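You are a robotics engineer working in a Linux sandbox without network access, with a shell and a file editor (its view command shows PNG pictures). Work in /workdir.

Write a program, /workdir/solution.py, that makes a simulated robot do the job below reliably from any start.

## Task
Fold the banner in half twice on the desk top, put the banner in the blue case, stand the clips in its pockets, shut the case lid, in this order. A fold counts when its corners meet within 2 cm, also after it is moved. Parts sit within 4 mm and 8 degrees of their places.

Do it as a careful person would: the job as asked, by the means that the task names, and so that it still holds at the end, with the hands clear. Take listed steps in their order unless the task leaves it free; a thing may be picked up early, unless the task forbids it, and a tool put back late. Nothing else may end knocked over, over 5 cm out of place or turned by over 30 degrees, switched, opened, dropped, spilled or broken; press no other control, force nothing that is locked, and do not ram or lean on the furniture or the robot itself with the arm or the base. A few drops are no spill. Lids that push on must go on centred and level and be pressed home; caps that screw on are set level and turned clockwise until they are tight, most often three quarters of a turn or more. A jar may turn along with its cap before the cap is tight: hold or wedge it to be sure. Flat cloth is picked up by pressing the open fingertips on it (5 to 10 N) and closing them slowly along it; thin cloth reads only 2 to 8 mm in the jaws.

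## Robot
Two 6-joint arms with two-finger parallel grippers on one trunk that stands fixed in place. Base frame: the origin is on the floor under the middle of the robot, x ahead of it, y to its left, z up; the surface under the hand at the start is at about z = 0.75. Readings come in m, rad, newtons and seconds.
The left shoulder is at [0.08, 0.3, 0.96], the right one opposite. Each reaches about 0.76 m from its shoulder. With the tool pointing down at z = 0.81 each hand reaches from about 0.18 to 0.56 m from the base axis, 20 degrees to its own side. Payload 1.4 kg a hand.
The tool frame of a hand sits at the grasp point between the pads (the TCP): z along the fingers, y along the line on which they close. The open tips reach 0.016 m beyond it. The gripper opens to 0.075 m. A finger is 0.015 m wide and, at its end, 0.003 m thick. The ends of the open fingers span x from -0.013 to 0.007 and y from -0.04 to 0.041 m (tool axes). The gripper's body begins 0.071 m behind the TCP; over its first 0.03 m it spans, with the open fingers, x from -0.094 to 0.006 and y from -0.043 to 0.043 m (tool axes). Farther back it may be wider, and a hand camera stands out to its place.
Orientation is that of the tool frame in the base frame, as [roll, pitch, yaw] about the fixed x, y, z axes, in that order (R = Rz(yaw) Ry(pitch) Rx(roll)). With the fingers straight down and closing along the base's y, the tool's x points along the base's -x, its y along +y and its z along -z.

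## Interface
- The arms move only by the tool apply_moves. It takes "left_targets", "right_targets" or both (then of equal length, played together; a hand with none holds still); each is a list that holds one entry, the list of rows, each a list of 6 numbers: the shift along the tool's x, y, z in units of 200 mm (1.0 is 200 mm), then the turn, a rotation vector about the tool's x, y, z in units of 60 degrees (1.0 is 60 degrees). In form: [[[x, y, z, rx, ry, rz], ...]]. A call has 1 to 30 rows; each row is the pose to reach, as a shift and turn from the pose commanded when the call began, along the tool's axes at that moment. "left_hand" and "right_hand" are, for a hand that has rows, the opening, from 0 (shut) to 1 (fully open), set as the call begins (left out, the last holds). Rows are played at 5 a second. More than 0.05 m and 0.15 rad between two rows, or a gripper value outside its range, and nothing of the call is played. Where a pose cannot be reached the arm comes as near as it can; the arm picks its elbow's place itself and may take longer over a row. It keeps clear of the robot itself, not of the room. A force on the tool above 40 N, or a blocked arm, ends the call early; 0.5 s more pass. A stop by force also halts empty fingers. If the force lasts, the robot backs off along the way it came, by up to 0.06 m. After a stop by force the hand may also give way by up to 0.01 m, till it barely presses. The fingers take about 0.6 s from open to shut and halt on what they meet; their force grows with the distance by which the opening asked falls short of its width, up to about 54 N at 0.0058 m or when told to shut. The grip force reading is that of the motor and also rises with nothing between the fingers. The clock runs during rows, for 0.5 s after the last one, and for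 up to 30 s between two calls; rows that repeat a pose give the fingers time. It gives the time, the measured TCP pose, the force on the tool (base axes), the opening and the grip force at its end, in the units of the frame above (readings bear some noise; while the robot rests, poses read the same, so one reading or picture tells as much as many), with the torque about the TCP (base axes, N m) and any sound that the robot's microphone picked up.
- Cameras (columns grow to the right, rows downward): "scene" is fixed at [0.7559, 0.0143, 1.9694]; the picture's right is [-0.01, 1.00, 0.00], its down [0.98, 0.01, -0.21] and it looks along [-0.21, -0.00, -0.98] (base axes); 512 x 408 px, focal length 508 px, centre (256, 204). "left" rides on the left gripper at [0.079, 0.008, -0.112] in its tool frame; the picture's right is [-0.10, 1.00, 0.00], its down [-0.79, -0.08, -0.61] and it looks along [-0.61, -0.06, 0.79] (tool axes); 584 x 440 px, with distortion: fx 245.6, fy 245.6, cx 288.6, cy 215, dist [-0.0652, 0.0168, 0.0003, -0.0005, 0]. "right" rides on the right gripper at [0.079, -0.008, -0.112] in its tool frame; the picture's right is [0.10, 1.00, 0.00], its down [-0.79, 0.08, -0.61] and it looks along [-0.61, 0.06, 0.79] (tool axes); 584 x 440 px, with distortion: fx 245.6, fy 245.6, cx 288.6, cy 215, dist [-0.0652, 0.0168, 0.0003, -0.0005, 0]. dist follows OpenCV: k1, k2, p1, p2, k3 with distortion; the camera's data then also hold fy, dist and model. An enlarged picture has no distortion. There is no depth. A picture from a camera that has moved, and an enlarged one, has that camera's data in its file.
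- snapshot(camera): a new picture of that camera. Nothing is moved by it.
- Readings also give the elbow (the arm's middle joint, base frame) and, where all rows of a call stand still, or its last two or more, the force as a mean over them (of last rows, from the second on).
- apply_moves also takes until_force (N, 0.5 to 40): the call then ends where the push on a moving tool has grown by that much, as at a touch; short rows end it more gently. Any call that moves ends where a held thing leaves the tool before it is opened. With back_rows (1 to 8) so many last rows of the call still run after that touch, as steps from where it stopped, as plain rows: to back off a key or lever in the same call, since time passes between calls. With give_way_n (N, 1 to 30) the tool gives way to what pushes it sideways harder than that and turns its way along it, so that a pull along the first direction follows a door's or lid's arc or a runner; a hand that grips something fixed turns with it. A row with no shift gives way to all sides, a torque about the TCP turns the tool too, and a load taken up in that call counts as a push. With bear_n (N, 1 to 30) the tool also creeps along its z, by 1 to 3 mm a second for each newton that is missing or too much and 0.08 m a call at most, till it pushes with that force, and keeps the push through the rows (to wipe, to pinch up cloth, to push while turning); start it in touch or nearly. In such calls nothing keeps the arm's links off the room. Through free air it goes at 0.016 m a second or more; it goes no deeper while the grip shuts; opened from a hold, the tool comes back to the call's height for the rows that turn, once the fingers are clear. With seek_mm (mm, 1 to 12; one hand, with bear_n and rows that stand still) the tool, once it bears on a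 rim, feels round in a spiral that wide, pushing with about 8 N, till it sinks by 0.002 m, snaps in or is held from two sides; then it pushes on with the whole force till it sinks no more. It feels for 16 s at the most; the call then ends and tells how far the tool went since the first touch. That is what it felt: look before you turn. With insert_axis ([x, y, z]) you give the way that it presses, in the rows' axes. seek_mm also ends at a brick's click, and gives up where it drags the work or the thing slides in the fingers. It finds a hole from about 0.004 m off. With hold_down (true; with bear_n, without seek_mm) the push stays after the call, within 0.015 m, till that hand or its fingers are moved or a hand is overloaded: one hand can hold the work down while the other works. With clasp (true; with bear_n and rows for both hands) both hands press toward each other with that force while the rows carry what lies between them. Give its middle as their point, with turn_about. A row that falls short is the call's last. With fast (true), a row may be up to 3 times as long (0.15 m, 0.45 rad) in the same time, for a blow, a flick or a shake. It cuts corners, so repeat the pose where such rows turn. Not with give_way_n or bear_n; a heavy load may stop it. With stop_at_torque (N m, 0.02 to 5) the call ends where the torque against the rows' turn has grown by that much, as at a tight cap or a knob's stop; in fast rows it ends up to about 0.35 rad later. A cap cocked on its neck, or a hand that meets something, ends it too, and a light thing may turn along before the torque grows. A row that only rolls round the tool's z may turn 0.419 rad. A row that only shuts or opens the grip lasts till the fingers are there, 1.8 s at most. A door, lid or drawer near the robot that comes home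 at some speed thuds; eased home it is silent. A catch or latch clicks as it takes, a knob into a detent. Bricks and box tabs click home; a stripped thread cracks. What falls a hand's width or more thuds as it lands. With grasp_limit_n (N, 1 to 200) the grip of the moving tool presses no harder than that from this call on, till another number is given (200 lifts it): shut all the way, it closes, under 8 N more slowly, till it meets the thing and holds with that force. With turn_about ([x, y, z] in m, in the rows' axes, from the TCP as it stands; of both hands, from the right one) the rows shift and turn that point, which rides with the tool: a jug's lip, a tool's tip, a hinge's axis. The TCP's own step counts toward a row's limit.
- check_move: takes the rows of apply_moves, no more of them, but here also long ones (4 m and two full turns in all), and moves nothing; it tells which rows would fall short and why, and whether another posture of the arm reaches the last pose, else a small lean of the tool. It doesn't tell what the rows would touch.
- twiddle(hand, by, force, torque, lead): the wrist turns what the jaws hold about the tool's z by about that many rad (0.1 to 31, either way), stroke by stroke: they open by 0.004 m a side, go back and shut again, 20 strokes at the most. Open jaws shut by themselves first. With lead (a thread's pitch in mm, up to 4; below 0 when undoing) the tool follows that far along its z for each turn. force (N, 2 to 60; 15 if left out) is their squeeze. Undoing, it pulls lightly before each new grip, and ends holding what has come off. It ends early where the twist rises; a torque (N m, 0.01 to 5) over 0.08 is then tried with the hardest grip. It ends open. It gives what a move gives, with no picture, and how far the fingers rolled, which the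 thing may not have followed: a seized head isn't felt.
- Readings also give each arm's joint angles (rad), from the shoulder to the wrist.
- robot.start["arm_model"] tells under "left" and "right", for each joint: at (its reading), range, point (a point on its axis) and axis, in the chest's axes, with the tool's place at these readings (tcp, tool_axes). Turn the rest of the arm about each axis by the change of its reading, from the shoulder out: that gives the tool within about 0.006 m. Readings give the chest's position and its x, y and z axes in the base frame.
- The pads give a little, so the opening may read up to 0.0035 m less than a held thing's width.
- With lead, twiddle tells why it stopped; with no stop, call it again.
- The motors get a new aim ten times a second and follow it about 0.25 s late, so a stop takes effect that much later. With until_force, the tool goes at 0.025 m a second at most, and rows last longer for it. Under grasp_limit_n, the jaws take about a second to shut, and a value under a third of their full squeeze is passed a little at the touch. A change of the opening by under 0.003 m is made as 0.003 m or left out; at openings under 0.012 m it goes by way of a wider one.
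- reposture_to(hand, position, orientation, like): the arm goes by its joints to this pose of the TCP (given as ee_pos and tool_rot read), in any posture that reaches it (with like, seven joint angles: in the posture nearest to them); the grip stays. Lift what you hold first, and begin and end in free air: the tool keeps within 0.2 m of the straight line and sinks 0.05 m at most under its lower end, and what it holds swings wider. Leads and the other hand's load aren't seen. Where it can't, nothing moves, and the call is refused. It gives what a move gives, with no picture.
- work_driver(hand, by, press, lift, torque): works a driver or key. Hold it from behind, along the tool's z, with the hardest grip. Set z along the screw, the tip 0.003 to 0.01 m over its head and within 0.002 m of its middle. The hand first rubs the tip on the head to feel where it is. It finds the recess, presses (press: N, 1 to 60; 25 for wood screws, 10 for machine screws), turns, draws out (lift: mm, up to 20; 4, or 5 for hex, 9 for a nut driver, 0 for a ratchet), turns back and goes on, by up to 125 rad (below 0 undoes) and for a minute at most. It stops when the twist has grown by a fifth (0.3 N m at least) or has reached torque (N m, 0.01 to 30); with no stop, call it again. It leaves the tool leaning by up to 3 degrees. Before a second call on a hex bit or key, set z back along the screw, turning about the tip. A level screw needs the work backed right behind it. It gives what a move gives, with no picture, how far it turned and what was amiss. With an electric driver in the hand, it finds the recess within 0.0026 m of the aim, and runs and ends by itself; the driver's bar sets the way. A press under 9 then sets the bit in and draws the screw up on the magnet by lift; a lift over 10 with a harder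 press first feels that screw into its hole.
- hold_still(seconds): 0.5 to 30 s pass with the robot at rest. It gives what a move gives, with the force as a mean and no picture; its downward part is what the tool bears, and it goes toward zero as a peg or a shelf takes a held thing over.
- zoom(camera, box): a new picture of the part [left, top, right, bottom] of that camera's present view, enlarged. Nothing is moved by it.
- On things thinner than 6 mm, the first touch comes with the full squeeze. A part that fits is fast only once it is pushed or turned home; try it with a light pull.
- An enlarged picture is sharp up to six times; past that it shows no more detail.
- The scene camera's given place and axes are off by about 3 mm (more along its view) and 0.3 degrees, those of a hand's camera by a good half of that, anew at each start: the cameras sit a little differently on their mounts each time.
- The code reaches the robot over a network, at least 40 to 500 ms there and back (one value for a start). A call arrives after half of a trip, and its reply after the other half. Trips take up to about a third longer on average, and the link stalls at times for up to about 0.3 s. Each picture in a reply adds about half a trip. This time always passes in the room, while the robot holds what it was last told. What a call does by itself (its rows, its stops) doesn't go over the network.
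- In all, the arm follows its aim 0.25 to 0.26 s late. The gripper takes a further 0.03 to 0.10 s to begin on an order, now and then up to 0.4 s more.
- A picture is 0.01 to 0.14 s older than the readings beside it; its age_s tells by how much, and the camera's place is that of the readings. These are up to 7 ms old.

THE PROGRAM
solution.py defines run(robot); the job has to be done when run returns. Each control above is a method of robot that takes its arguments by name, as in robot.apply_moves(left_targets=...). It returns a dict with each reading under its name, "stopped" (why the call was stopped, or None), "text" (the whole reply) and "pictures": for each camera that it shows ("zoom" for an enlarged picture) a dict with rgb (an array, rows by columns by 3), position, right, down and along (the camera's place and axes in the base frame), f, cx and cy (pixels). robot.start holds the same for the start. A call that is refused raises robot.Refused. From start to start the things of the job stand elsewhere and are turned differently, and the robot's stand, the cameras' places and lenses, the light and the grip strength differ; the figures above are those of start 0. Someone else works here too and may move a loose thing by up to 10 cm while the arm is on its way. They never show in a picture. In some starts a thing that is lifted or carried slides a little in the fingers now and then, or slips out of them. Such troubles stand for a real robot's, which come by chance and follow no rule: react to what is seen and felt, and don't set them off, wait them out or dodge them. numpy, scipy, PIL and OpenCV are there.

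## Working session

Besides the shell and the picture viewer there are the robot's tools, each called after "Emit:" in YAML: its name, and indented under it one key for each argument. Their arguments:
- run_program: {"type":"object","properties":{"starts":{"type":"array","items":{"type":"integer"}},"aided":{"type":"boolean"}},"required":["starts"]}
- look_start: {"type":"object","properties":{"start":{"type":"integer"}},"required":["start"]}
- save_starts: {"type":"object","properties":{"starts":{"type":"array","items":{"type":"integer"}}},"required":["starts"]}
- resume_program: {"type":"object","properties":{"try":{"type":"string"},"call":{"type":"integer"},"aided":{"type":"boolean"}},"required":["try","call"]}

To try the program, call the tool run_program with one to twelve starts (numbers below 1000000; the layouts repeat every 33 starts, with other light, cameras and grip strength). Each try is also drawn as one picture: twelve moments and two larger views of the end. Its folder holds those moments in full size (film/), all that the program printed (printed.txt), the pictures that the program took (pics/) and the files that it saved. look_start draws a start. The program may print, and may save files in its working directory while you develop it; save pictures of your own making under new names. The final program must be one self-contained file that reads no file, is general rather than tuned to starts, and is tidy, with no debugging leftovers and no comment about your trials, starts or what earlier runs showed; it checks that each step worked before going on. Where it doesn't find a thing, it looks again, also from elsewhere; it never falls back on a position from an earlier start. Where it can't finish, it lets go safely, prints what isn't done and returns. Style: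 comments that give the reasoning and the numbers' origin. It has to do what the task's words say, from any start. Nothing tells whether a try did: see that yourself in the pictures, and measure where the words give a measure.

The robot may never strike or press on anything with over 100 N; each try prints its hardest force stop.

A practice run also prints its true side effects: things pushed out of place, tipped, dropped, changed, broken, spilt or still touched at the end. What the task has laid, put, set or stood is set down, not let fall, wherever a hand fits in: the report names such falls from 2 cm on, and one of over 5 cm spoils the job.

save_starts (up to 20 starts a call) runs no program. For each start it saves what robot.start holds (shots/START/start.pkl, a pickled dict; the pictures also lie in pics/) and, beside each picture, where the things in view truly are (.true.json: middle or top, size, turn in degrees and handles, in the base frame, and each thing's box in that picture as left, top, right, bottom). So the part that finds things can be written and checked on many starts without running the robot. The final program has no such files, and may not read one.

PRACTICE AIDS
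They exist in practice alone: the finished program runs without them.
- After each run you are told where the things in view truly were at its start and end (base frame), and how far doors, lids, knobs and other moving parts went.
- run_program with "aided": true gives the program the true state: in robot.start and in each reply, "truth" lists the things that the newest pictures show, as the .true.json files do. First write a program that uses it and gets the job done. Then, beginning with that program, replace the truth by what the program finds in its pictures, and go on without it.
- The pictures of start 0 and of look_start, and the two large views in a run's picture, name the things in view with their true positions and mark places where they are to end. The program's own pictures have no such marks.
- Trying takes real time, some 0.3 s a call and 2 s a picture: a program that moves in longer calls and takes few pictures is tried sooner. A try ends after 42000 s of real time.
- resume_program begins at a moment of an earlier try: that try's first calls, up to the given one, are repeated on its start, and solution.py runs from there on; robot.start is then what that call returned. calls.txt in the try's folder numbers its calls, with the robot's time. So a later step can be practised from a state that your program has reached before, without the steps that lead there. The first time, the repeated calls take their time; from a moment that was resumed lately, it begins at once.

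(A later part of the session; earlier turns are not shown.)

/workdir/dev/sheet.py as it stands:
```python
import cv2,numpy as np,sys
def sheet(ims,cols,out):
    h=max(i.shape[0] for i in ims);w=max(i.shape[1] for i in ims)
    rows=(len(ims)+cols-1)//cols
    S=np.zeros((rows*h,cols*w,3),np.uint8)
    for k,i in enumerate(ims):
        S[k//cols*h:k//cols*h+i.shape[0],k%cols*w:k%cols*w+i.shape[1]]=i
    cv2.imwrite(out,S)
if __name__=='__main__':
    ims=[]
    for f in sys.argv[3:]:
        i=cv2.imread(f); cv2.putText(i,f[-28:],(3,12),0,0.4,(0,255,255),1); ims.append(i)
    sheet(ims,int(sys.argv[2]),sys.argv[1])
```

```bash
cd /workdir; cat src/40_eyes.py src/45_calibration.py; cat dev/e26.py; cat dev/b.sh dev/p.sh
```

```text
# ---------------------------------------------------------------------------------------------
# Looking
# ---------------------------------------------------------------------------------------------

# Drawn back and aside, the hands hide least of the desk from the scene camera.
PARKED = {hand: (np.array([0.16, 0.5 * SIDE[hand], 1.0]), tool(0.9 * SIDE[hand])) for hand in HANDS}


class Eyes:
    """Takes pictures with the cameras' true places, and keeps track of the case."""

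    def __init__(self, robot, arms):
        self.robot, self.arms = robot, arms
        self.overview = Camera(robot.start["pictures"]["scene"])
        self.scene_error = np.zeros(6)
        self.mount_error = {hand: np.zeros(6) for hand in HANDS}
        self.case = self.first_case = None

    def scene(self, points=None):
        """A picture of the scene camera, enlarged to just hold the given points."""
        if points is None:
            camera = Camera(self.robot.snapshot(camera="scene")["pictures"]["scene"])
        else:
            pixels, size = self.overview.pixels(points), np.array(self.overview.rgb.shape[1::-1])
            low = np.clip(np.floor(pixels.min(0)) - 3, 0, size - 20)
            high = np.clip(np.ceil(pixels.max(0)) + 4, low + 20, size)
            camera = Camera(self.robot.zoom(camera="scene", box=[int(v) for v in (*low, *high)])["pictures"]["zoom"])
        camera = camera.moved(self.scene_error, self.overview.position)
        camera.hidden = self._behind_arms(camera, HANDS)
        return camera

    def from_hand(self, hand):
        arms = self.arms
        camera = Camera(self.robot.snapshot(camera=hand)["pictures"][hand])
        (read_at, read_axes), (point, axes) = arms.reading(hand), arms.pose(hand)
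        camera = camera.moved(np.append(point - read_at, turn_between(read_axes, axes)), read_at)
        camera = camera.moved((self.mount_error[hand].reshape(2, 3) @ axes.T).ravel(), point)
        # The outline of fingers and gripper, traced in a picture and taken back into the tool's axes.
        mask = np.zeros(camera.rgb.shape[:2], np.uint8)
        finger = np.array([[0.007, 0, 0.017], [0.007, 0.004, 0.017], [-0.005, 0.016, -0.015], [-0.028, 0.06, -0.038],
                           [-0.045, 0.05, -0.055], [-0.045, 0, -0.04]]) + [0, arms.gap(hand) / 2, 0]
        body = np.array([[x, y, z] for x, z in ((-0.03, -0.038), (-0.06, -0.13)) for y in (-0.075, 0.075)])
        for part in (finger, finger * [1, -1, 1], body):
            fill_hull(mask, camera.pixels(point + part @ axes.T))
        camera.hidden = cv2.dilate(mask, disc(3)) > 0
        return camera

    def _behind_arms(self, camera, hands):
        """The pixels that the arms may hide, from generous boxes round their links."""
        mask = np.zeros(camera.rgb.shape[:2], np.uint8)
        cube = box_corners([-1] * 3, [1] * 3)
        for hand in hands:
            point, axes = self.arms.pose(hand)
            links = [np.append(ARM_ROOT[hand], SHOULDER_Z), np.array(self.arms.state[hand + "_elbow"]),
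                     point - axes @ (WRIST_TO_TCP + [0, 0, WRIST_LINK]), point - axes @ (WRIST_TO_TCP - [0, 0, 0.05])]
            for start, end, girth in zip(links, links[1:], (0.04, 0.04, 0.05)):
                fill_hull(mask, camera.pixels(np.vstack([start + girth * cube, end + girth * cube])))
            half = self.arms.gap(hand) / 2
            fingers = np.vstack([box_corners([-0.013, -half - 0.004, 0], [0.007, half + 0.004, TIP]),
                                 box_corners([-0.085, -0.06, -0.11], [0.006, 0.06, -0.06])])
            for part in (fingers, box_corners([0, -0.03, -0.16], [0.105, 0.03, -0.09])):
                fill_hull(mask, camera.pixels(point + part @ axes.T))
        return mask > 0

    def find_case(self, camera):
        """Look for the open case all over the desk, and fit it in an enlarged picture. Returns whether it was found."""
        colour = blueness(camera.rgb)
        chart = Chart([0.1, -0.9], [0.8, 0.5], FRAME_TOP, 0.005)
        seen = camera.sample(np.where(camera.hidden, 0, colour - 0.5).astype(np.float32), chart.points)
        # From above it is a blue square with a grey frame round four pockets, and bare desk before and beside it.
        offsets = np.stack(np.meshgrid(*[np.arange(-0.22, 0.221, 0.005)] * 2, indexing="ij"), -1)
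        yaws, scores = np.radians(np.arange(-36, 37, 6)), []
        for yaw in yaws:
            x, y = np.moveaxis(offsets @ yawed(yaw)[:2, :2], -1, 0)
            out = np.maximum(abs(x), abs(y)) - CASE_HALF
            pocket = (abs(x - POCKET_X) < POCKET_HALF[0]) & (np.abs(y[..., None] - POCKET_YS).min(-1) < POCKET_HALF[1])
            pattern = np.select([(out > 0.02) & (out < 0.05) & (x < 0), out > 0, pocket, x < DIVIDER_X[0]], [-1, 0, 2, -2], 1)
            scores.append(cv2.filter2D(seen, -1, pattern.astype(np.float32), borderType=cv2.BORDER_CONSTANT))
        score, yaw = np.max(scores, 0), yaws[np.argmax(scores, 0)]
        peaks = np.argwhere(score == ndimage.maximum_filter(score, 9))
        peaks = sorted(map(tuple, peaks), key=lambda peak: -score[peak])[:6]
        # Other blue things look much the same at this coarse scale; the edges tell them apart.
        fits = [self._fit_case(camera, Case(*chart.points[peak][:2], yaw[peak]), (8, 5, 3)) for peak in peaks]
        if not self.check_case(max(fits, key=lambda fit: fit[1])[0]):
            return False
        self.first_case = self.first_case or self.case
        return True

    def check_case(self, *guesses):
        """Fit the case, which is light and may have been pushed, in an enlarged picture. Returns whether it fits."""
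        camera = self.scene(guesses[0].point(box_corners([-0.18, -0.17, 0], [0.2, 0.17, 0.1])))
        camera.hidden |= covered(camera.rgb)
        case, match = max((self._fit_case(camera, guess, (12, 6, 3)) for guess in guesses), key=lambda fit: fit[1])
        log('case', mm(case.place), np.degrees([case.yaw, case.lid]).round(1), round(match, 2))
        if match > 0.5:
            self.case = case
        return match > 0.5

    @staticmethod
    def _fit_case(camera, guess, reaches):
        numbers, _, match = fit_edges(lambda v: (Case(*v).solid(), camera), [*guess.place, guess.yaw, guess.lid],
                                      [0.03, 0.03, 0.2, 0.05], blueness(camera.rgb), reaches, camera.hidden)
        return Case(*numbers), match

    def register(self, camera, pivot, spread, reaches):
        """How a camera has to be shifted and turned to see the case where it stands."""
        solid = self.case.solid()
        return fit_edges(lambda change: (solid, camera.moved(change, pivot)), np.zeros(6), spread,
                         blueness(camera.rgb), reaches, camera.hidden)

    def case_from(self, hand, camera):
        """The case's origin and axes as they are to a hand, from its picture; None if the case isn't made out."""
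        point, camera = self.arms.pose(hand)[0], copy(camera)
        camera.hidden = camera.hidden | covered(camera.rgb)
        change, _, match = self.register(camera, point, [0.006] * 3 + [0.02] * 3, (14, 8, 4, 3))
        log('  case from hand', mm(change[:3]), np.degrees(change[3:]).round(1), round(match, 2))
        # The hand truly is elsewhere by that change, so to the hand the case seems off the other way.
        back = turn(-change[3:])
        origin = point + back @ (at(self.case.place, 0) - point - change[:3])
        return (origin, back @ yawed(self.case.yaw)) if match > 0.45 else None

    def desk(self, low, high):
        """An enlarged picture of a part of the desk."""
        return self.without_lid(self.scene(box_corners(at(low, 0), at(high, 0.03))))

    def without_lid(self, camera):
        """The picture with the lid masked, whose purple label and orange tab are like banner and clips."""
        mask = camera.hidden.astype(np.uint8)
        for length, half in ((LID_LENGTH, CASE_HALF), (TAB_END + 0.015, TAB_HALF + 0.015)):
            spots = product(np.linspace(0, length, 7), np.linspace(-half, half, 7), (-0.005, 0.005))
            points = np.array([self.case.on_lid(*spot) for spot in spots])
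            in_view = (points - camera.position) @ camera.axes[:, 2] > 0.35 * np.linalg.norm(points - camera.position, axis=1)
            if in_view.any():
                fill_hull(mask, camera.pixels(points[in_view]))
        camera.hidden = mask > 0
        return camera

    def banner(self, camera=None):
        """The banner as it lies on the desk to the left of the case."""
        low, high = self.first_case.place + [-0.21, 0.1], self.first_case.place + [0.36, 0.84]
        return BannerView(camera or self.desk(low, high), low, high)

    def banner_near(self, hand, place, height, reach=0.13):
        """The banner round a place, as that hand's camera shows it."""
        view = BannerView(self.without_lid(self.from_hand(hand)), place - reach, place + reach, height)
        dbg_near(view, hand)
        return view

    def clips(self, camera=None):
        """The clips on the desk to the left of the case."""
        low, high = self.first_case.place + [-0.2, 0.14], self.first_case.place + [0.42, 0.95]
        camera = camera or self.desk(low, high)
        clips = [fit_clip(camera, place, mask) for place, mask in orange_patches(camera) if ((low < place) & (place < high)).all()]
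        log('clips', [(mm(c.place), round(np.degrees(c.yaw)), round(c.match, 2)) for c in clips])
        return [clip for clip in clips if clip.match > 0.25]

    def clips_at_case(self):
        """The pockets in which a clip is seated, and the other clips in the case and before it."""
        case = self.case
        camera = self.desk(*np.sort(case.point([[-0.18, -0.16, 0], [0.1, 0.16, 0]])[:, :2], 0))
        filled, astray = [], []
        for place, mask in orange_patches(camera):
            y = case.local(at(place, 0))[1]
            pocket = min(POCKET_YS, key=lambda pocket: abs(pocket - y))
            if norm(place - case.point([POCKET_X, pocket, 0])[:2]) < 0.02 and seated_in(camera, at(case.place, 0), yawed(case.yaw), pocket):
                filled.append(pocket)
            elif abs(y) < 0.14:
                astray.append(fit_clip(camera, place, mask, CASE_FLOOR))
        log('clips at case', filled, [(mm(self.case.local(at(c.place, 0))[:2] - [POCKET_X, 0]), round(np.degrees(c.yaw)), round(c.match, 2)) for c in astray])
        return filled, astray
# ---------------------------------------------------------------------------------------------
# Calibration: the hands lie several degrees from where they read, almost wholly through zero errors
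# of the joints. A few looks at the case and the clips tell these, and the cameras' own errors.
# ---------------------------------------------------------------------------------------------

# Places of the TCP in the case's frame and the spots looked at, all well above banner and clips.
VIEWPOINTS = {
    "right": [([-0.11, 0.0, 0.16], [-0.03, 0.0, 0.0]), ([-0.03, -0.12, 0.14], [-0.02, 0.0, 0.0]),
              ([-0.08, 0.27, 0.16], [-0.02, 0.0, 0.0])],
    "left": [([-0.12, 0.22, 0.17], [-0.02, 0.0, 0.0]), ([0.03, 0.3, 0.17], [0.0, 0.0, 0.0])],
}
# Backlash, largest in the first joint, and sag make each posture differ by about so much.
JOINT_PLAY = np.array([0.004, 0.003, 0.003, 0.003, 0.003, 0.003])


def looking_pose(hand, point, target):
    """A pose at the point whose camera has the target in the half of its picture that the fingers leave free."""
    way = target - point - UP * 0.11
    yaw = bearing(way)
    out = outward(hand, point)
    yaw = out + np.clip(wrap(yaw - out), -1.6, 1.6)
    tilt = max(0.0, np.arctan2(norm(way[:2]) + 0.08, -way[2]) - 0.35)
    return within_reach(hand, (point, tool(yaw, min(tilt, 0.8))))


class Calibration:
    """A linear least-squares estimate of the case's place, the scene camera's error and each arm's errors."""

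    SLOTS = {"case": slice(0, 3), "scene": slice(3, 9), "left": slice(9, 21), "right": slice(21, 33)}

    def __init__(self, eyes):
        self.eyes, self.arms, self.case = eyes, eyes.arms, eyes.case
        # Zero errors measured about half a degree in the first three joints and two degrees in the wrist.
        arm = [0.009] * 3 + [0.045] * 3 + [0.0017] * 3 + [0.003] * 3
        spread = np.concatenate([[0.03, 0.03, 0.05], [0.003] * 3 + [0.005] * 3, arm, arm])
        self.normal, self.pull, self.errors = np.diag(spread**-2.0), np.zeros(len(spread)), np.zeros(len(spread))

    def add(self, effects, change, covariance):
        """Take in that a camera, as now corrected, still needed this change; effects tells how the errors bear on that."""
        rows = np.zeros((6, len(self.errors)))
        for name, effect in effects.items():
            rows[:, self.SLOTS[name]] = effect
        weighted = rows.T @ np.linalg.inv(covariance)
        self.normal += weighted @ rows
        self.pull += weighted @ (change + rows @ self.errors)
        self.errors = np.linalg.solve(self.normal, self.pull)
        eyes = self.eyes
        eyes.case = Case(*self.case.place + self.errors[:2], self.case.yaw + self.errors[2])
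        eyes.scene_error = self.errors[self.SLOTS["scene"]]
        for hand in HANDS:
            zero_error, eyes.mount_error[hand] = self.errors[self.SLOTS[hand]].reshape(2, 6)
            self.arms.set_zero_error(hand, zero_error)

    @staticmethod
    def landmark_effect(place, pivot):
        """How a landmark's shift along x and y and its turn on the desk bear on a camera's change about a pivot."""
        return -np.column_stack([np.eye(6)[:, :2], [*across(pivot[:2] - place), 0, 0, 0, 1]])

    def add_hand(self, hand, landmark, change, covariance):
        arms = self.arms
        effect = jacobian(hand, arms.joints(hand))
        play = effect @ np.diag(JOINT_PLAY**2) @ effect.T
        effect[:3] -= jacobian(hand, joints_for(hand, *HOME[hand])[0] + arms.zero_error[hand])[:3]
        self.add({**landmark, hand: np.hstack([effect, np.kron(np.eye(2), arms.pose(hand)[1])])}, change, covariance + play)

    def add_scene(self):
        eyes = self.eyes
        camera = eyes.scene(eyes.case.point(box_corners([-0.15, -0.15, 0], [0.2, 0.15, 0.1])))
        change, covariance, found = eyes.register(camera, camera.position, [0.02] * 6, (6, 3))
        log('cal scene', (change[:3]*1000).round(1), np.degrees(change[3:]).round(2), round(found, 2))
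        if found > 0.4:
            self.add({"case": self.landmark_effect(self.case.place, camera.position), "scene": np.eye(6)}, change, covariance)

    def add_case(self, hand, first):
        """Take in a hand's picture of the case. Returns whether it was made out."""
        camera, point = self.eyes.from_hand(hand), self.arms.pose(hand)[0]
        # Before the first view is in, the picture may be thirty pixels off: several guesses are followed up.
        guesses = [np.zeros(6)]
        if first:
            guesses += [np.append(np.zeros(3), 0.06 * sign * axis) for axis in camera.axes.T for sign in (1, -1)]
        for guess in guesses:
            change, covariance, found = self.eyes.register(camera.moved(guess, point), point, [0.015] * 3 + [0.08] * 3,
                                                           (24, 14, 8, 4, 3) if first else (10, 6, 4, 3))
            log('cal', hand, (change[:3]*1000).round(1), np.degrees(change[3:]+guess[3:]).round(2), round(found, 2))
            if found > 0.6:
                self.add_hand(hand, {"case": self.landmark_effect(self.case.place, point)}, change + guess, covariance)
                return True
        return False

    def add_clips(self, hand, clips):
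        """Take in a hand's picture of the clips, whose places are as right as the scene camera that gave them."""
        camera, point = self.eyes.from_hand(hand), self.arms.pose(hand)[0]
        solid = sum((clip.solid() for clip in clips[1:]), clips[0].solid())
        change, covariance, found = fit_edges(lambda change: (solid, camera.moved(change, point)), np.zeros(6), [0.015] * 3 + [0.03] * 3,
                                              orangeness(camera.rgb), (12, 7, 4, 3), camera.hidden)
        log('cal clips', len(clips), (change[:3]*1000).round(1), np.degrees(change[3:]).round(2), round(found, 2))
        if found > 0.6:
            place, overview = np.mean([clip.place for clip in clips], 0), self.eyes.overview
            pixel = overview.pixels(at(place, 0))[None]
            shifts = [(overview.moved(1e-3 * step, overview.position).on_plane(pixel, 0)[0] - place) / 1e-3 for step in np.eye(6)]
            effect = self.landmark_effect(place, point) @ np.vstack([np.transpose(shifts), np.eye(6)[5]])
            self.add_hand(hand, {"scene": effect}, change, covariance)


def calibrate(eyes):
    arms, calibration = eyes.arms, Calibration(eyes)
    calibration.add_scene()
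    for hand in ("right", "left"):
        seen = 0
        for place, target in VIEWPOINTS[hand]:
            arms.go(hand, looking_pose(hand, eyes.case.point(place), eyes.case.point(target)), gap=0.0, speed=0.4, wait=1)
            seen += calibration.add_case(hand, seen == 0)
        arms.go(hand, PARKED[hand], speed=0.4)
    # The left hand works far from the case, so it also looks at the clips from both sides.
    for aside in (-0.13, 0.1):
        clips = eyes.clips()
        if clips:
            middle = np.mean([clip.place for clip in clips], 0)
            place = [np.clip(middle[0] - 0.08, 0.3, 0.42), middle[1] + aside]
            arms.go("left", looking_pose("left", at(place, 0.14), at(middle, 0)), speed=0.4, wait=1)
            calibration.add_clips("left", clips)
            arms.go("left", PARKED["left"], speed=0.4)
def main(robot):
    CAP[0]=800
    _job(robot)
#!/bin/bash
cd /workdir; cat src/*.py dev/dbg.py dev/$1.py > solution.py; python3 -m py_compile solution.py && echo built
#!/bin/bash
# p.sh RUN start from to [width]
awk -F'[][|]' -v a=$3 -v b=$4 '$2>=a && $2<=b' /workdir/runs/$1_start$2/log.txt | grep -v -E "clips \[|checkpoint|\] case " | sed 's/|[0-9]*\]/]/; s/np.float64//g' | cut -c1-${5:-190}
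```

```bash
cd /workdir; dev/p.sh 046 0 640 800 220 | head -90; ls runs/046_start0/pics | tail -30
```

```text
[640.8] sight l [3,5] 33 foot -1 0.99
[644.3] pick l [304,467] yaw 33 tilt 0.0 twist 0.0 off [0,-1,-1]
[646.2] gap 0.0244
[653.3] put l [313,32] off [-5,-2,-1] [-0.7, -0.1, 6.4]
[663.0] sight r [-5,3] 58 foot 5 0.99
[666.2] pick r [308,35] yaw 58 tilt 0 twist 3.1 off [0,-1,1]
[668.1] gap 0.0244
[673.5]   case from hand [0,-2,-2] [-0.4  0.1  0.2] 0.78
[673.5]   seat [-4.1 -0.4 34.6] [-0.2  0.1  0.4] 0.87 off [-4,-7,46]
[673.5]     true [-4,-4,49] -90.0 1 ([0.435, -0.315], -90.0) F [1.4, 0.9, 1.8]
[677.6]   case from hand [2,-2,-1] [-0.4 -0.2  0.1] 0.72
[677.6]   seat [-3.5  0.1 33.5] [-0.6 -0.7  0.5] 0.89 off [-5,4,22]
[677.6]     true [-2,3,23] -90.0 14 ([0.435, -0.315], -90.0) F [-0.7, 0.7, 1.8]
[688.9]   in [1,1,-1] [3.8, 0.3, -0.7]
[691.7]   case from hand [1,-3,-2] [-0.3  0.1 -0.1] 0.7
[691.7]     true [-1,1,0] -90.0 0 ([0.435, -0.315], -90.0) F [0.3, -0.4, -2.5]
[691.7]   seated 0.09 [-0.7 -2.2] 0 0.73
[694.9]   seated 0.09 [-1.1  0.7] 0 0.57
[694.9] clips at case [0.09] []
[699.9] sight l [4,1] 117 foot -1 0.99
[703.5] pick l [378,465] yaw -63 tilt 0.0 twist 3.1 off [-1,0,0]
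[705.4] gap 0.0242
[710.5] put l [313,32] off [-5,0,-1] [-1.3, -0.1, 6.8]
[721.0] sight r [-7,5] 58 foot 5 0.99
[724.3] pick r [306,37] yaw 58 tilt 0 twist 0.0 off [-1,1,1]
[726.1] gap 0.0244
[731.6]   case from hand [1,-1,-1] [-0.2  0.1  0.2] 0.87
[731.6]   seat [-3.8 -0.5 32.4] [-0.2 -0.4  0.2] 0.87 off [-3,-6,47]
[731.6]     true [-3,-4,49] 90.0 1 ([0.435, -0.315], -90.0) F [0.1, 2.1, 2.7]
[735.9]   case from hand [2,-1,-1] [-0.3 -0.3  0.1] 0.87
[735.9]   seat [-3.4 -0.3 31.6] [-0.3 -3.3  0.4] 0.91 off [-3,5,21]
[735.9]     true [0,3,22] 89.0 14 ([0.435, -0.315], -90.0) F [-0.6, 1.1, 2.4]
[747.2]   in [1,1,-1] [2.2, -1.3, -0.6]
[750.4]   case from hand [1,-2,-1] [-0.2 -0.  -0.2] 0.87
[750.4]     true [-1,1,0] 90.0 0 ([0.435, -0.315], -90.0) F [0.1, -1.3, -2.8]
[750.4]   seated 0.03 [-0.9  1.5] 0 0.86
[753.2]   seated 0.03 [-1.4  0.6] -1 0.58
[753.2]   seated 0.09 [-1.1  0.5] 0 0.61
[753.2] clips at case [0.03, 0.09] []
[757.5] sight l [11,-7] 153 foot 24 0.27
[760.5]   seated 0.03 [-1.4  0.5] -1 0.62
[760.5]   seated 0.09 [-1.2  0.6] 0 0.59
[760.5] clips at case [0.03, 0.09] []
[764.9] sight l [7,-7] 152 foot 24 0.28
[767.8]   seated 0.03 [-1.4  0.6] 0 0.58
[767.8]   seated 0.09 [-1.2  0.4] 0 0.63
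[767.8] clips at case [0.03, 0.09] []
[772.2] sight l [2,-7] 155 foot 18 0.23
[775.2]   seated 0.03 [-1.4  0.6] -1 0.58
[775.2]   seated 0.09 [-1.2  0.5] 0 0.63
[775.2] clips at case [0.03, 0.09] []
[779.6] sight l [10,-7] 153 foot 24 0.31
[782.6]   seated 0.03 [-1.4  0.7] -1 0.58
[782.6]   seated 0.09 [-1.1  0.5] 0 0.63
[782.6] clips at case [0.03, 0.09] []
[787.0] sight l [8,-7] 153 foot 24 0.3
[790.0]   seated 0.03 [-1.4  0.5] -1 0.62
[790.0]   seated 0.09 [-1.2  0.6] 0 0.61
[790.0] clips at case [0.03, 0.09] []
[794.3] sight l [14,-5] 157 foot 24 0.3
[797.3]   seated 0.03 [-1.4  0.7] 0 0.58
[797.3]   seated 0.09 [-1.2  0.5] 0 0.61
[797.3] clips at case [0.03, 0.09] []
[797.3] TIME UP
500_zoom.json
500_zoom.png
501_zoom.json
501_zoom.png
502_zoom.json
502_zoom.png
505_left.json
505_left.png
507_zoom.json
507_zoom.png
508_zoom.json
508_zoom.png
509_zoom.json
509_zoom.png
511_left.json
511_left.png
513_zoom.json
513_zoom.png
514_zoom.json
514_zoom.png
515_zoom.json
515_zoom.png
517_left.json
517_left.png
519_zoom.json
519_zoom.png
520_zoom.json
520_zoom.png
521_zoom.json
521_zoom.png
```

```bash
cd /workdir; cat dev/dbg.py; cat dev/hp.py
```

```text
_job=run
import time as _time, pickle as _pickle
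_T0=_time.time()
_A=[None]
def log(*x):
    t=_A[0].state['time'] if _A[0] else 0
    with open('log.txt','a') as f: print(f"[{t}|{_time.time()-_T0:.0f}]",*x,file=f)
def thing(r,name): return [t for t in r.get('truth',[]) if t['name']==name]
def show(a,tag,hands=HANDS):
    _A[0]=a
    for h in hands:
        p,R=a.pose(h)
        log(tag,h[0],p.round(3),'err',np.round((p-a.aim[h][0])*1000).astype(int),np.round(np.degrees(turn_between(a.aim[h][1],R))).astype(int),'F',a.state[h+'_force'],'gap',a.gap(h),(a.state['stopped'] or '')[:90])
def mm(v): return str(np.round(np.asarray(v)*1000).astype(int).tolist()).replace(' ','')
def corners(r):
    t=thing(r,'banner')
    return np.array(t[0]['own_corners']) if t else None
def ban(r,tag=''):
    t=thing(r,'banner')
    if t:
        C=np.array(t[0]['own_corners'])
        log('  ban',tag,mm(C-[0,0,.75]),t[0].get('lies_open'),mm(t[0]['top_z']-.75),mm([norm(C[i]-C[(i+1)%4]) for i in range(4)])); return C
def hung(s,tag,hand='left'):
    s.eyes.robot.snapshot(camera='scene'); C=corners(s.eyes.robot.last)
    if C is not None and tag in('single','taut'): log('  ',tag,[mm(np.linalg.norm(C-fingertips(s.arms.pose(h)),axis=1)/10) for h in ([hand] if tag=='single' else HANDS)])
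    elif C is not None: log('  ',tag,mm((C-s.arms.pose(hand)[0])/10),mm([norm(C[i]-C[(i+1)%4]) for i in range(4)]))
def proj0(c,p):
    d=np.array(p)-c['position']; z=d@c['along']
    return np.array([c['cx']+c['f']*(d@c['right'])/z,c['cy']+c['f']*(d@c['down'])/z])
def zoom_at(robot,c,p,half):
    u=proj0(c,p); r=half*c['f']/((np.array(p)-c['position'])@c['along'])
    box=[max(0,int(u[0]-r)),max(0,int(u[1]-r)),min(512,int(u[0]+r)),min(408,int(u[1]+r))]
    return robot.zoom(camera='scene',box=box)
def lean(hand,p,yaw=None,tmin=0.0,room=0.2):
    o=outward(hand,p)
    for t in np.arange(tmin,1.5,0.05):
        R=tool(o if yaw is None else yaw,t,o)
        if joint_room(hand,np.array(p),R)>room: return np.array(p),R
    log('unreachable',hand,p); return np.array(p),tool(o if yaw is None else yaw,0.6,o)
import re as _re
CAP=[400]
class TimeUp(BaseException): pass
class Spy:
    "keeps the truth of the last picture"
    def __init__(s,r): s.r=r; s.start=r.start; s.last=r.start; s.Refused=r.Refused; s.n=0; s.t=0; s.ex=''
    def __getattr__(s,k):
        f=getattr(s.r,k)
        def g(*a,**kw):
            out=f(*a,**kw); s.n+=1
            s.t=out.get('time',getattr(s,'t',0))
            if out.get('pictures'): s.last=out
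            for t in out.get('truth') or []:
                if t['name']=='blue case':
                    c=np.array([*t['centre'][:2],t['yaw']*.002]); o=vars(s).setdefault('c0',c)
                    if norm(c-o)>.004: s.c0=c; log('CASE MOVED',mm(c[:2]-o[:2]),round((c[2]-o[2])/.002))
            if out.get('stopped'): log('STOP',out['stopped'].split(';')[0].replace('stopped in ','').replace('the force on the tool passed its limit at','FORCE')[:70],*([] if 'left the tool' in out['stopped'] else [(out[h+'_ee_pos'],out[h+'_force'],np.round(out[h+'_joint angles'],2).tolist(),len(kw.get(h+'_targets',[[]])[0]),np.round(kw.get(h+'_targets',[[[0]]])[0][-1],2).tolist()) for h in HANDS if h+' hand' in out['stopped']]))
            if k not in('snapshot','zoom'):
                ex=[l for l in out.get('text','').splitlines() if l.strip() and not _re.match(r'(time|left_|right_|chest|stopped)',l) and 'stopped in row' not in l and 'joints allow' not in l and 'stops so far' not in l]
                if ex and ' '.join(ex)!=getattr(s,'ex',''): s.ex=' '.join(ex); log('TEXT',s.n,s.ex[:330])
            if s.t>CAP[0]: raise TimeUp()
            return out
        return g
def run(robot):
    import traceback
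    try: main(Spy(robot))
    except TimeUp: log('TIME UP')
    except Exception: log(traceback.format_exc()[-900:])
_N=[0]
def save_view(v,label=''):
    im=np.ascontiguousarray(v.camera.sample(v.camera.rgb,v.chart.points)[...,::-1])
    px=lambda p:tuple(int(round(x)) for x in ((p-v.chart.low)/v.chart.cell)[::-1])
    if v.found:
        for p in v.line[::3]: cv2.circle(im,px(p),0,(0,255,0),-1)
        for t in v.tips:
            col=(0,255,255)
            for e in t.edges: cv2.line(im,px(t.place),px(t.place+e*0.02),col,1)
            cv2.putText(im,f'{np.degrees(t.angle):.0f}',px(t.place-0.016*t.inward),0,0.6,col,2)
    cv2.putText(im,label+f' A={v.area:.3f}',(3,im.shape[0]-8),0,0.7,(255,255,255),2)
    _N[0]+=1; cv2.imwrite(f'view{_N[0]:02d}.jpg',im)
CK={}
def checkpoint(tag,a,e,extra=None):
    A={k:v for k,v in vars(a).items() if k!='robot'}; A['state']={k:v for k,v in a.state.items() if k not in('pictures','truth')}
    E={k:v for k,v in vars(e).items() if k not in('robot','arms','overview','case','first_case')}
    ov=dict(vars(e.overview)); ov['rgb']=e.overview.rgb.shape
    _pickle.dump(dict(n=a.robot.n,A=A,E=E,ov=ov,case=vars(e.case),first=vars(e.first_case),extra=extra,t=a.robot.t),open(f'ck_{tag}.pkl','wb'))
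    log('checkpoint',tag,a.robot.n)
def restore(robot):
    import base64
    cks=[_pickle.loads(base64.b64decode(v)) for v in CK.values()]
    c=min(cks,key=lambda c:abs(c['t']-robot.start['time'])); log('restored',c['n'],c['t'],robot.start['time'])
    def mk(cls,d): o=cls.__new__(cls); vars(o).update(d); return o
    a=mk(Arms,c['A']); a.robot=robot; e=mk(Eyes,c['E']); e.robot,e.arms=robot,a
    e.overview=mk(Camera,c['ov']); e.overview.rgb=np.zeros(c['ov']['rgb'],np.uint8); e.case=mk(Case,c['case']); e.first_case=mk(Case,c['first'])
    robot.n=c['n']; _A[0]=a; robot.extra=c['extra']
    return a,e
def begin(robot):
    if CK and robot.start.get('time',1)>0: return restore(robot)
    a=Arms(robot); _A[0]=a; e=Eyes(robot,a)
    a.follow({k:[(a.aim[k][0]+[0,0,0.04],a.aim[k][1]),PARKED[k]] for k in HANDS},speed=0.4)
    Crew(a,e).locate_case(); calibrate(e); checkpoint('cal',a,e)
    return a,e
def start_no():
    import os,re
    return os.getcwd()
def which(robot):
    "layout number from the truth"
    b=thing(robot.start,'banner')[0]['own_corners'][0]
    return min(LAYOUTS,key=lambda k:norm(np.array(LAYOUTS[k])-b))
def tclips(robot): log('  true',[(t['centre'],t['yaw'],t['tilt']) for t in robot.last.get('truth',[]) if 'clip' in t['name'] or t['name']=='blue case'])
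LAYOUTS={0: [0.41, 0.13, 0.774], 1: [0.371, 0.095, 0.752], 2: [0.264, 0.204, 0.766], 3: [0.355, 0.111, 0.76], 4: [0.384, 0.037, 0.776], 5: [0.43, -0.028, 0.779], 6: [0.461, 0.215, 0.751], 7: [0.455, 0.172, 0.764], 8: [0.339, 0.218, 0.768], 9: [0.455, 0.103, 0.768], 10: [0.451, 0.269, 0.766], 11: [0.374, 0.198, 0.764], 12: [0.416, 0.285, 0.763], 13: [0.463, 0.358, 0.768], 14: [0.434, 0.213, 0.751], 15: [0.409, 0.361, 0.765], 16: [0.43, -0.039, 0.76], 17: [0.359, 0.042, 0.765], 18: [0.434, 0.183, 0.754], 19: [0.412, 0.157, 0.77], 20: [0.351, 0.272, 0.754], 21: [0.394, 0.184, 0.766], 22: [0.449, 0.252, 0.764], 23: [0.359, 0.181, 0.765], 24: [0.354, 0.311, 0.776], 25: [0.341, 0.253, 0.765], 26: [0.44, 0.336, 0.768], 27: [0.438, 0.376, 0.759], 28: [0.355, 0.179, 0.762], 29: [0.404, -0.034, 0.76], 30: [0.4, 0.203, 0.773], 31: [0.424, 0.162, 0.751], 32: [0.388, 0.235, 0.758]}
def dbg_view(v,s): save_view(v); ban(s.eyes.robot.last)
def dbg_hung(s,*a): hung(s,*a)
_V={}
def dbg_near(v,hand): _V[hand]=v
def dbg_corner(ex,c,hand):
    v=_V[hand]
    log('  corner',hand[0],'exp',mm(ex.place),'got',c and (mm(c.place-ex.place),mm(c.missing)))
    im=np.ascontiguousarray(v.camera.sample(v.camera.rgb,v.chart.points)[...,::-1])
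    px=lambda p:tuple(int(round(x)) for x in ((p-v.chart.low)/v.chart.cell)[::-1])
    if v.found:
        for p in v.line[v.seen][::3]: cv2.circle(im,px(p),0,(0,255,0),-1)
    cv2.circle(im,px(ex.place),2,(255,255,0),-1)
    if c: cv2.circle(im,px(c.place),2,(0,0,255),-1)
    _N[0]+=1; cv2.imwrite(f'corner{_N[0]:02d}.jpg',im)
def dbg_pinch(s,ps,tag):
    a=s.arms
    for p in ps:
        q,R=a.pose(p.hand); t=fingertips((q,R))-fingertips(p.pose(0))
        p.note=(getattr(p,'note','') if tag!='press' else '')+f" {tag} {1000*t[:2]@p.closing:.0f},{1000*t[:2]@across(p.closing):.0f},{1000*t[2]:.0f}"
        if tag=='up': log('pinch',p.hand[0],mm(p.tip.place),f'ang {np.degrees(p.tip.angle):.0f} yaw {np.degrees(p.yaw):.0f} tilt {p.tilt:.1f} askew {np.degrees(np.arccos(min(1,p.closing@p.tip.inward))):.0f}',p.note,'gap',a.gap(p.hand))
        if tag=='up': s.eyes.robot.snapshot(camera=p.hand)
def inlane(C,lane): return mm([[*lane.local(c[:2]-lane.origin),c[2]-.75] for c in C])
def dbg_release(s,tag,lane,places):
    a=s.arms
    if tag in('down','open','pinched'):
        for h in HANDS:
            if stride(a.aim[h],PARKED[h])>.01: s.eyes.robot.snapshot(camera=h)
    C=corners(s.eyes.robot.last)
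    if tag=='down': log('  tips',[(inlane([fingertips(a.pose(h))],lane),places and mm(lane.local(fingertips(a.pose(h))[:2]-places[h])),round(np.degrees(yaw_of(a.pose(h)[1])-lane.slant)),round(float(np.arccos(-a.pose(h)[1][2,2])),2)) for h in HANDS])
    if C is not None: log('  ',tag,inlane(C,lane))
def truth_now(s):
    s.eyes.robot.snapshot(camera='scene'); return corners(s.eyes.robot.last)
def dbg_halves(s,tag,lane):
    C=truth_now(s)
    if C is None: return
    m=(fingertips(s.arms.pose('left'))+fingertips(s.arms.pose('right')))/2
    log('  ',tag,mm([[*lane.local((c-m)[:2]),(c-m)[2]] for c in C]),'span',mm(s.span()))
def dbg_single(s,hand,lane):
    C=truth_now(s); s.eyes.robot.snapshot(camera=hand)
    if C is None: return
    m=fingertips(s.arms.pose(hand)); log('   hung1',mm([[*lane.local((c-m)[:2]),(c-m)[2]] for c in C]),'gap',s.arms.gap(hand))
def dbg_fold(s,n,lane):
    C=corners(s.eyes.robot.last)
    if C is None: return True
    if n==1:
        i=np.argsort(C[:,:2]@lane.left); e=[]
        for k in (i[2:],i[:2]):
            k=k[np.argsort(C[k,2])]; e.append(C[k[1]]-C[k[0]])
        worst=max(map(norm,e)); log('FOLD1 true',mm(worst),'top-bottom l,r',[mm([*lane.local(x[:2]),x[2]]) for x in e],inlane(C,lane))
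    else:
        worst=max(norm(p-q) for p in C for q in C); log('FOLD%d true'%n,mm(worst),inlane(C,lane))
    checkpoint(f'fold{n}',s.arms,s.eyes,(lane.origin,lane.slant))
    s.worst=worst
    if n<3:
        save_view(lane.view,f"{s.arms.state['time']:.0f} F{n} {1000*worst:.0f}")
        for k in ([0,1] if n==1 else [int(lane.near[1].place[0]<lane.near[0].place[0])]): shot2(s.eyes,lane.near[k],f'{s.arms.state["time"]:.0f} F{n} {1000*worst:.0f}')
    return worst<(.06 if n==1 else .09)
def dbg_pocket(s,pocket):
    T=s.eyes.robot.last.get('truth',[]); c=[t for t in T if t['name']=='blue case']
    cl=[t for t in T if 'clip' in t['name']]
    if cl:
        q=s.arms.pose('right')[0]; t=min(cl,key=lambda t:norm(np.array(t['centre'])-q))
        o=np.array(c[0]['centre'][:2]) if c else s.case.place
        log('    true',mm(np.array(t['centre'])-[o[0]+POCKET_X,o[1]+pocket,.769]),t['yaw'],t['tilt'],c and (c[0]['centre'][:2],c[0]['yaw']),'F',s.arms.state['right_force'])
def dbg_steps(s,pocket,steps):
    if not getattr(s,'stepwise',False): yield steps; return
    for part in (steps[:2],steps[2:3],steps[3:4],steps[4:]):
        yield part
        if part[-1] is not steps[-1]: s.eyes.robot.snapshot(camera='right'); dbg_pocket(s,pocket)
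def dbg_lid(s,tag,shift):
    s.eyes.robot.snapshot(camera='right'); a=s.arms
    log('lid',tag,'shift',mm(shift),'err',mm(a.pose('right')[0]-a.aim['right'][0]),'gap',a.gap('right'),a.state['right_force'],[(t['name'],t.get('now'),t.get('centre')) for t in s.eyes.robot.last.get('truth',[]) if t['name'] in('case lid','blue case')])
def dbg_seated(s,pocket):
    cam=s.eyes.from_hand('right'); case=s.eyes.case_from('right',cam); dbg_pocket(s,pocket)
    if case: seated_in(cam,*case,pocket)
_K=[0]
def shot(e,hand,p,r,tag):
    "zoomed picture round p with the true corners drawn in"
    robot=e.robot
    if hand=='scene':
        cam=e.scene(box_corners(np.array(p)-[r,r,0],np.array(p)+[r,r,0.01]))
    else:
        a=e.arms; c0=e.from_hand(hand); u=np.clip(c0.pixels(np.array(p)),r,[584-r,440-r])
        cam=Camera(robot.zoom(camera=hand,box=[int(u[0]-r),int(u[1]-r),int(u[0]+r),int(u[1]+r)])['pictures']['zoom'])
        (ra,rx),(pt,ax)=a.reading(hand),a.pose(hand)
        cam=cam.moved(np.append(pt-ra,turn_between(rx,ax)),ra); cam=cam.moved((e.mount_error[hand].reshape(2,3)@ax.T).ravel(),pt)
    im=np.clip(cam.rgb[...,::-1]*1.4,0,255).astype(np.uint8).copy(); C=ban(robot.last,tag)
    for c in ([] if C is None else C):
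        u,v=(tuple(int(x) for x in np.clip(cam.pixels(q),-999,1999)) for q in (c,at(c,0))); cv2.circle(im,u,3,(0,0,255),-1); cv2.line(im,u,v,(0,255,0),1)
    cv2.putText(im,tag,(3,22),0,.7,(0,255,255),2); _K[0]+=1; cv2.imwrite(f'shot{_K[0]:02d}.jpg',im); return C
def shot2(e,t,tag):
    global log
    keep,log=log,lambda *x:None
    try: shot(e,'scene',at(t.place+0.025*t.inward,0),0.06,tag)
    finally: log=keep
def dbg_view(v,s): save_view(v,f"{s.arms.state['time']:.0f}")
def dbg_sheet(s,sheet):
    C=corners(s.eyes.robot.last)
    if C is None or sheet.view.area<.06: return
    i=np.argsort(C[:,:2]@sheet.ahead); out=[]
    for k in (i[:2],i[2:]):
        for j in k[np.argsort(-C[k,:2]@sheet.left)]: out.append(f'{j}:'+mm([*sheet.local(C[j,:2]-sheet.origin),C[j,2]-.75]))
    log('  TRUE',' '.join(out))
def dbg_enough(s,sheet,turns): return turns>=getattr(s,'enough',9) and s.is_open(sheet)
def dbg_keel(s,tag,strip):
    o=strip.point(0.1); cam=s.eyes.scene(box_corners(at(o,0)-[.17,.25,0],at(o,0)+[.17,.25,.01])); C=corners(s.eyes.robot.last)
    _K[0]+=1; im=np.clip(cam.rgb[...,::-1]*1.3,0,255).astype(np.uint8).copy(); cv2.putText(im,tag,(3,22),0,.7,(0,255,255),2); cv2.imwrite(f'shot{_K[0]:02d}.jpg',im)
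    if C is not None: log('  keel',tag,inlane(C,strip),[s.arms.gap(h) for h in HANDS])
def dbg_hover(s,hand):
    s.eyes.robot.snapshot(camera=hand)

def dbg_fold(s,n,lane,*size):
    if not lane: log('FOLD%d not laid'%n); return
    C=corners(s.eyes.robot.last); worst=-.001; neat=size and lane.is_neat(*size)
    if C is not None and n==1:
        i=np.argsort(C[:,:2]@lane.left); e=[]
        for k in (i[2:],i[:2]):
            k=k[np.argsort(C[k,2])]; e.append(C[k[1]]-C[k[0]])
        worst=max(map(norm,e)); log('FOLD1 true',mm(worst),neat,'top-bottom l,r',[mm([*lane.local(x[:2]),x[2]]) for x in e],inlane(C,lane))
    elif C is not None:
        worst=max(norm(p-q) for p in C for q in C); log('FOLD%d true'%n,mm(worst),neat,inlane(C,lane))
    checkpoint(f'fold{n}_{s.arms.robot.n}',s.arms,s.eyes,(lane.origin,lane.slant))
    if n<3: save_view(lane.view,f"{s.arms.state['time']:.0f} F{n} {1000*worst:.0f}")

def dbg_print(p): return [round(float(p.view.printed(p,(a,a+.04),(-.06,.06))),2) for a in (0,.04,.08,.12,.16)]
_ai=Arms.__init__
def _ai2(s,r): _A[0]=None; _ai(s,r); _A[0]=s
Arms.__init__=_ai2
_f1=Folder.fold_once
def _f2(s,k): checkpoint(f'flat_{s.arms.robot.n}',s.arms,s.eyes); return _f1(s,k)
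Folder.fold_once=_f2
_sc=ClipHands.stand_clips
def _sc2(s): checkpoint('stowed',s.arms,s.eyes); _sc(s); checkpoint('clips',s.arms,s.eyes)
ClipHands.stand_clips=_sc2


def dbg_slide(s,ps):
    for p in ps:
        if p.scoop and len(ps)==1 and p.tip.angle>3:
            t=fingertips(s.arms.pose(p.hand))-fingertips(p.pose(0)); p.note+=f" {1000*(t[:2]@p.closing+s.arms.gap(p.hand)/2-p.opening/2):.0f}"
def dbg_spread(s,tag,lane):
    C=corners(s.eyes.robot.last)
    if C is not None: log('  ',tag,mm(max(norm(p-q) for p in C for q in C)),inlane(C,lane))

_tr=Folder.take_ridge
def _tr2(s,k):
    r=_tr(s,k); dbg_keel(s,k.hand,k.ridge); return r
Folder.take_ridge=_tr2

def dbg_stowed(s):
    c=s.case; shot(s.eyes,'scene',c.point([-.03,.085,.006]),.05,'stowed')
# hp.py RUN cols W  start:cam:from:to ...   hand pictures by sim time, turned upright and cropped
import sys,glob,cv2,numpy as np,re,os
R,cols,W=sys.argv[1],int(sys.argv[2]),int(sys.argv[3]); ims=[]
crop=[int(x) for x in os.environ.get('CROP','150,130,430,400').split(',')]
for spec in sys.argv[4:]:
    s,cam,a,b=spec.split(':'); d=f'/workdir/runs/{R}_start{s}'
    calls=[l.split() for l in open(d+'/calls.txt') if l[0].isdigit()]
    shots=[float(c[1]) for c in calls if c[3] in('snapshot','zoom')]
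    fs=sorted([f for f in glob.glob(d+'/pics/*.png') if not os.path.basename(f).startswith('000')],key=lambda f:int(os.path.basename(f).split('_')[0]))
    assert len(fs)==len(shots),(len(fs),len(shots))
    for f,t in zip(fs,shots):
        if float(a)<=t<=float(b) and any(c in os.path.basename(f) for c in cam.split(',')):
            i=cv2.imread(f)
            if 'left' in f or 'right' in f: i=i[crop[1]:crop[3],crop[0]:crop[2]][::-1,::-1]
            i=np.clip(i*1.35,0,255).astype(np.uint8); k=W/i.shape[1]; i=cv2.resize(i,None,fx=k,fy=k,interpolation=cv2.INTER_CUBIC)
            o=np.zeros((W*9//10,W,3),np.uint8); o[:min(len(o),len(i))]=i[:len(o),:W]
            cv2.putText(o,f'{s} {t:.0f} {os.path.basename(f).split("_")[1][0]}',(3,16),0,.55,(0,255,255),2); ims.append(o)
ims+=[ims[0]*0]*(-len(ims)%cols)
cv2.imwrite('/workdir/v/a.png',np.vstack([np.hstack(ims[k:k+cols]) for k in range(0,len(ims),cols)])); print(len(ims))
```

```bash
cd /workdir; python3 dev/sheet.py v/a.png 2 runs/046_start0/pics/515_zoom.png runs/046_start0/pics/517_left.png; dev/p.sh 046 0 750 770 400 >/dev/null; grep "clips \[" runs/046_start0/log.txt | tail -4; grep "clips \[" runs/046_start0/log.txt | head -8
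```

```text
[775.2|5865] clips [('[508,489]', 5, np.float64(1.0)), ('[563,472]', 18, np.float64(1.0))]
[782.6|5887] clips [('[508,489]', 4, np.float64(1.0)), ('[563,472]', 18, np.float64(1.0))]
[790.0|5908] clips [('[508,489]', 4, np.float64(1.0)), ('[563,472]', 18, np.float64(1.0))]
[797.3|5930] clips [('[508,489]', 5, np.float64(1.0)), ('[563,472]', 18, np.float64(1.0))]
[27.4|86] clips [('[435,322]', 84, np.float64(0.99)), ('[508,489]', 5, np.float64(1.0)), ('[566,249]', 34, np.float64(1.0)), ('[608,326]', 76, np.float64(0.97))]
[46.1|153] clips [('[301,462]', 34, np.float64(0.99)), ('[508,489]', 5, np.float64(1.0)), ('[566,249]', 34, np.float64(1.0)), ('[608,326]', 76, np.float64(0.95))]
[65.7|216] clips [('[301,462]', 34, np.float64(1.0)), ('[374,465]', 119, np.float64(1.0)), ('[508,489]', 5, np.float64(1.0)), ('[566,249]', 34, np.float64(1.0))]
[84.4|276] clips [('[301,462]', 34, np.float64(1.0)), ('[374,465]', 119, np.float64(1.0)), ('[508,489]', 5, np.float64(1.0)), ('[563,472]', 18, np.float64(1.0))]
[185.9|1166] clips [('[301,462]', 34, np.float64(1.0)), ('[374,465]', 119, np.float64(1.0)), ('[508,489]', 4, np.float64(1.0)), ('[563,472]', 18, np.float64(1.0))]
[311.3|2165] clips [('[301,462]', 34, np.float64(0.99)), ('[374,465]', 119, np.float64(1.0)), ('[508,489]', 4, np.float64(1.0)), ('[563,472]', 18, np.float64(1.0))]
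[358.9|2608] clips [('[301,462]', 34, np.float64(1.0)), ('[374,465]', 119, np.float64(1.0)), ('[508,489]', 4, np.float64(1.0)), ('[563,472]', 18, np.float64(1.0))]
[405.5|3039] clips [('[301,462]', 34, np.float64(1.0)), ('[374,465]', 119, np.float64(1.0)), ('[508,489]', 4, np.float64(1.0)), ('[563,472]', 18, np.float64(1.0))]
```

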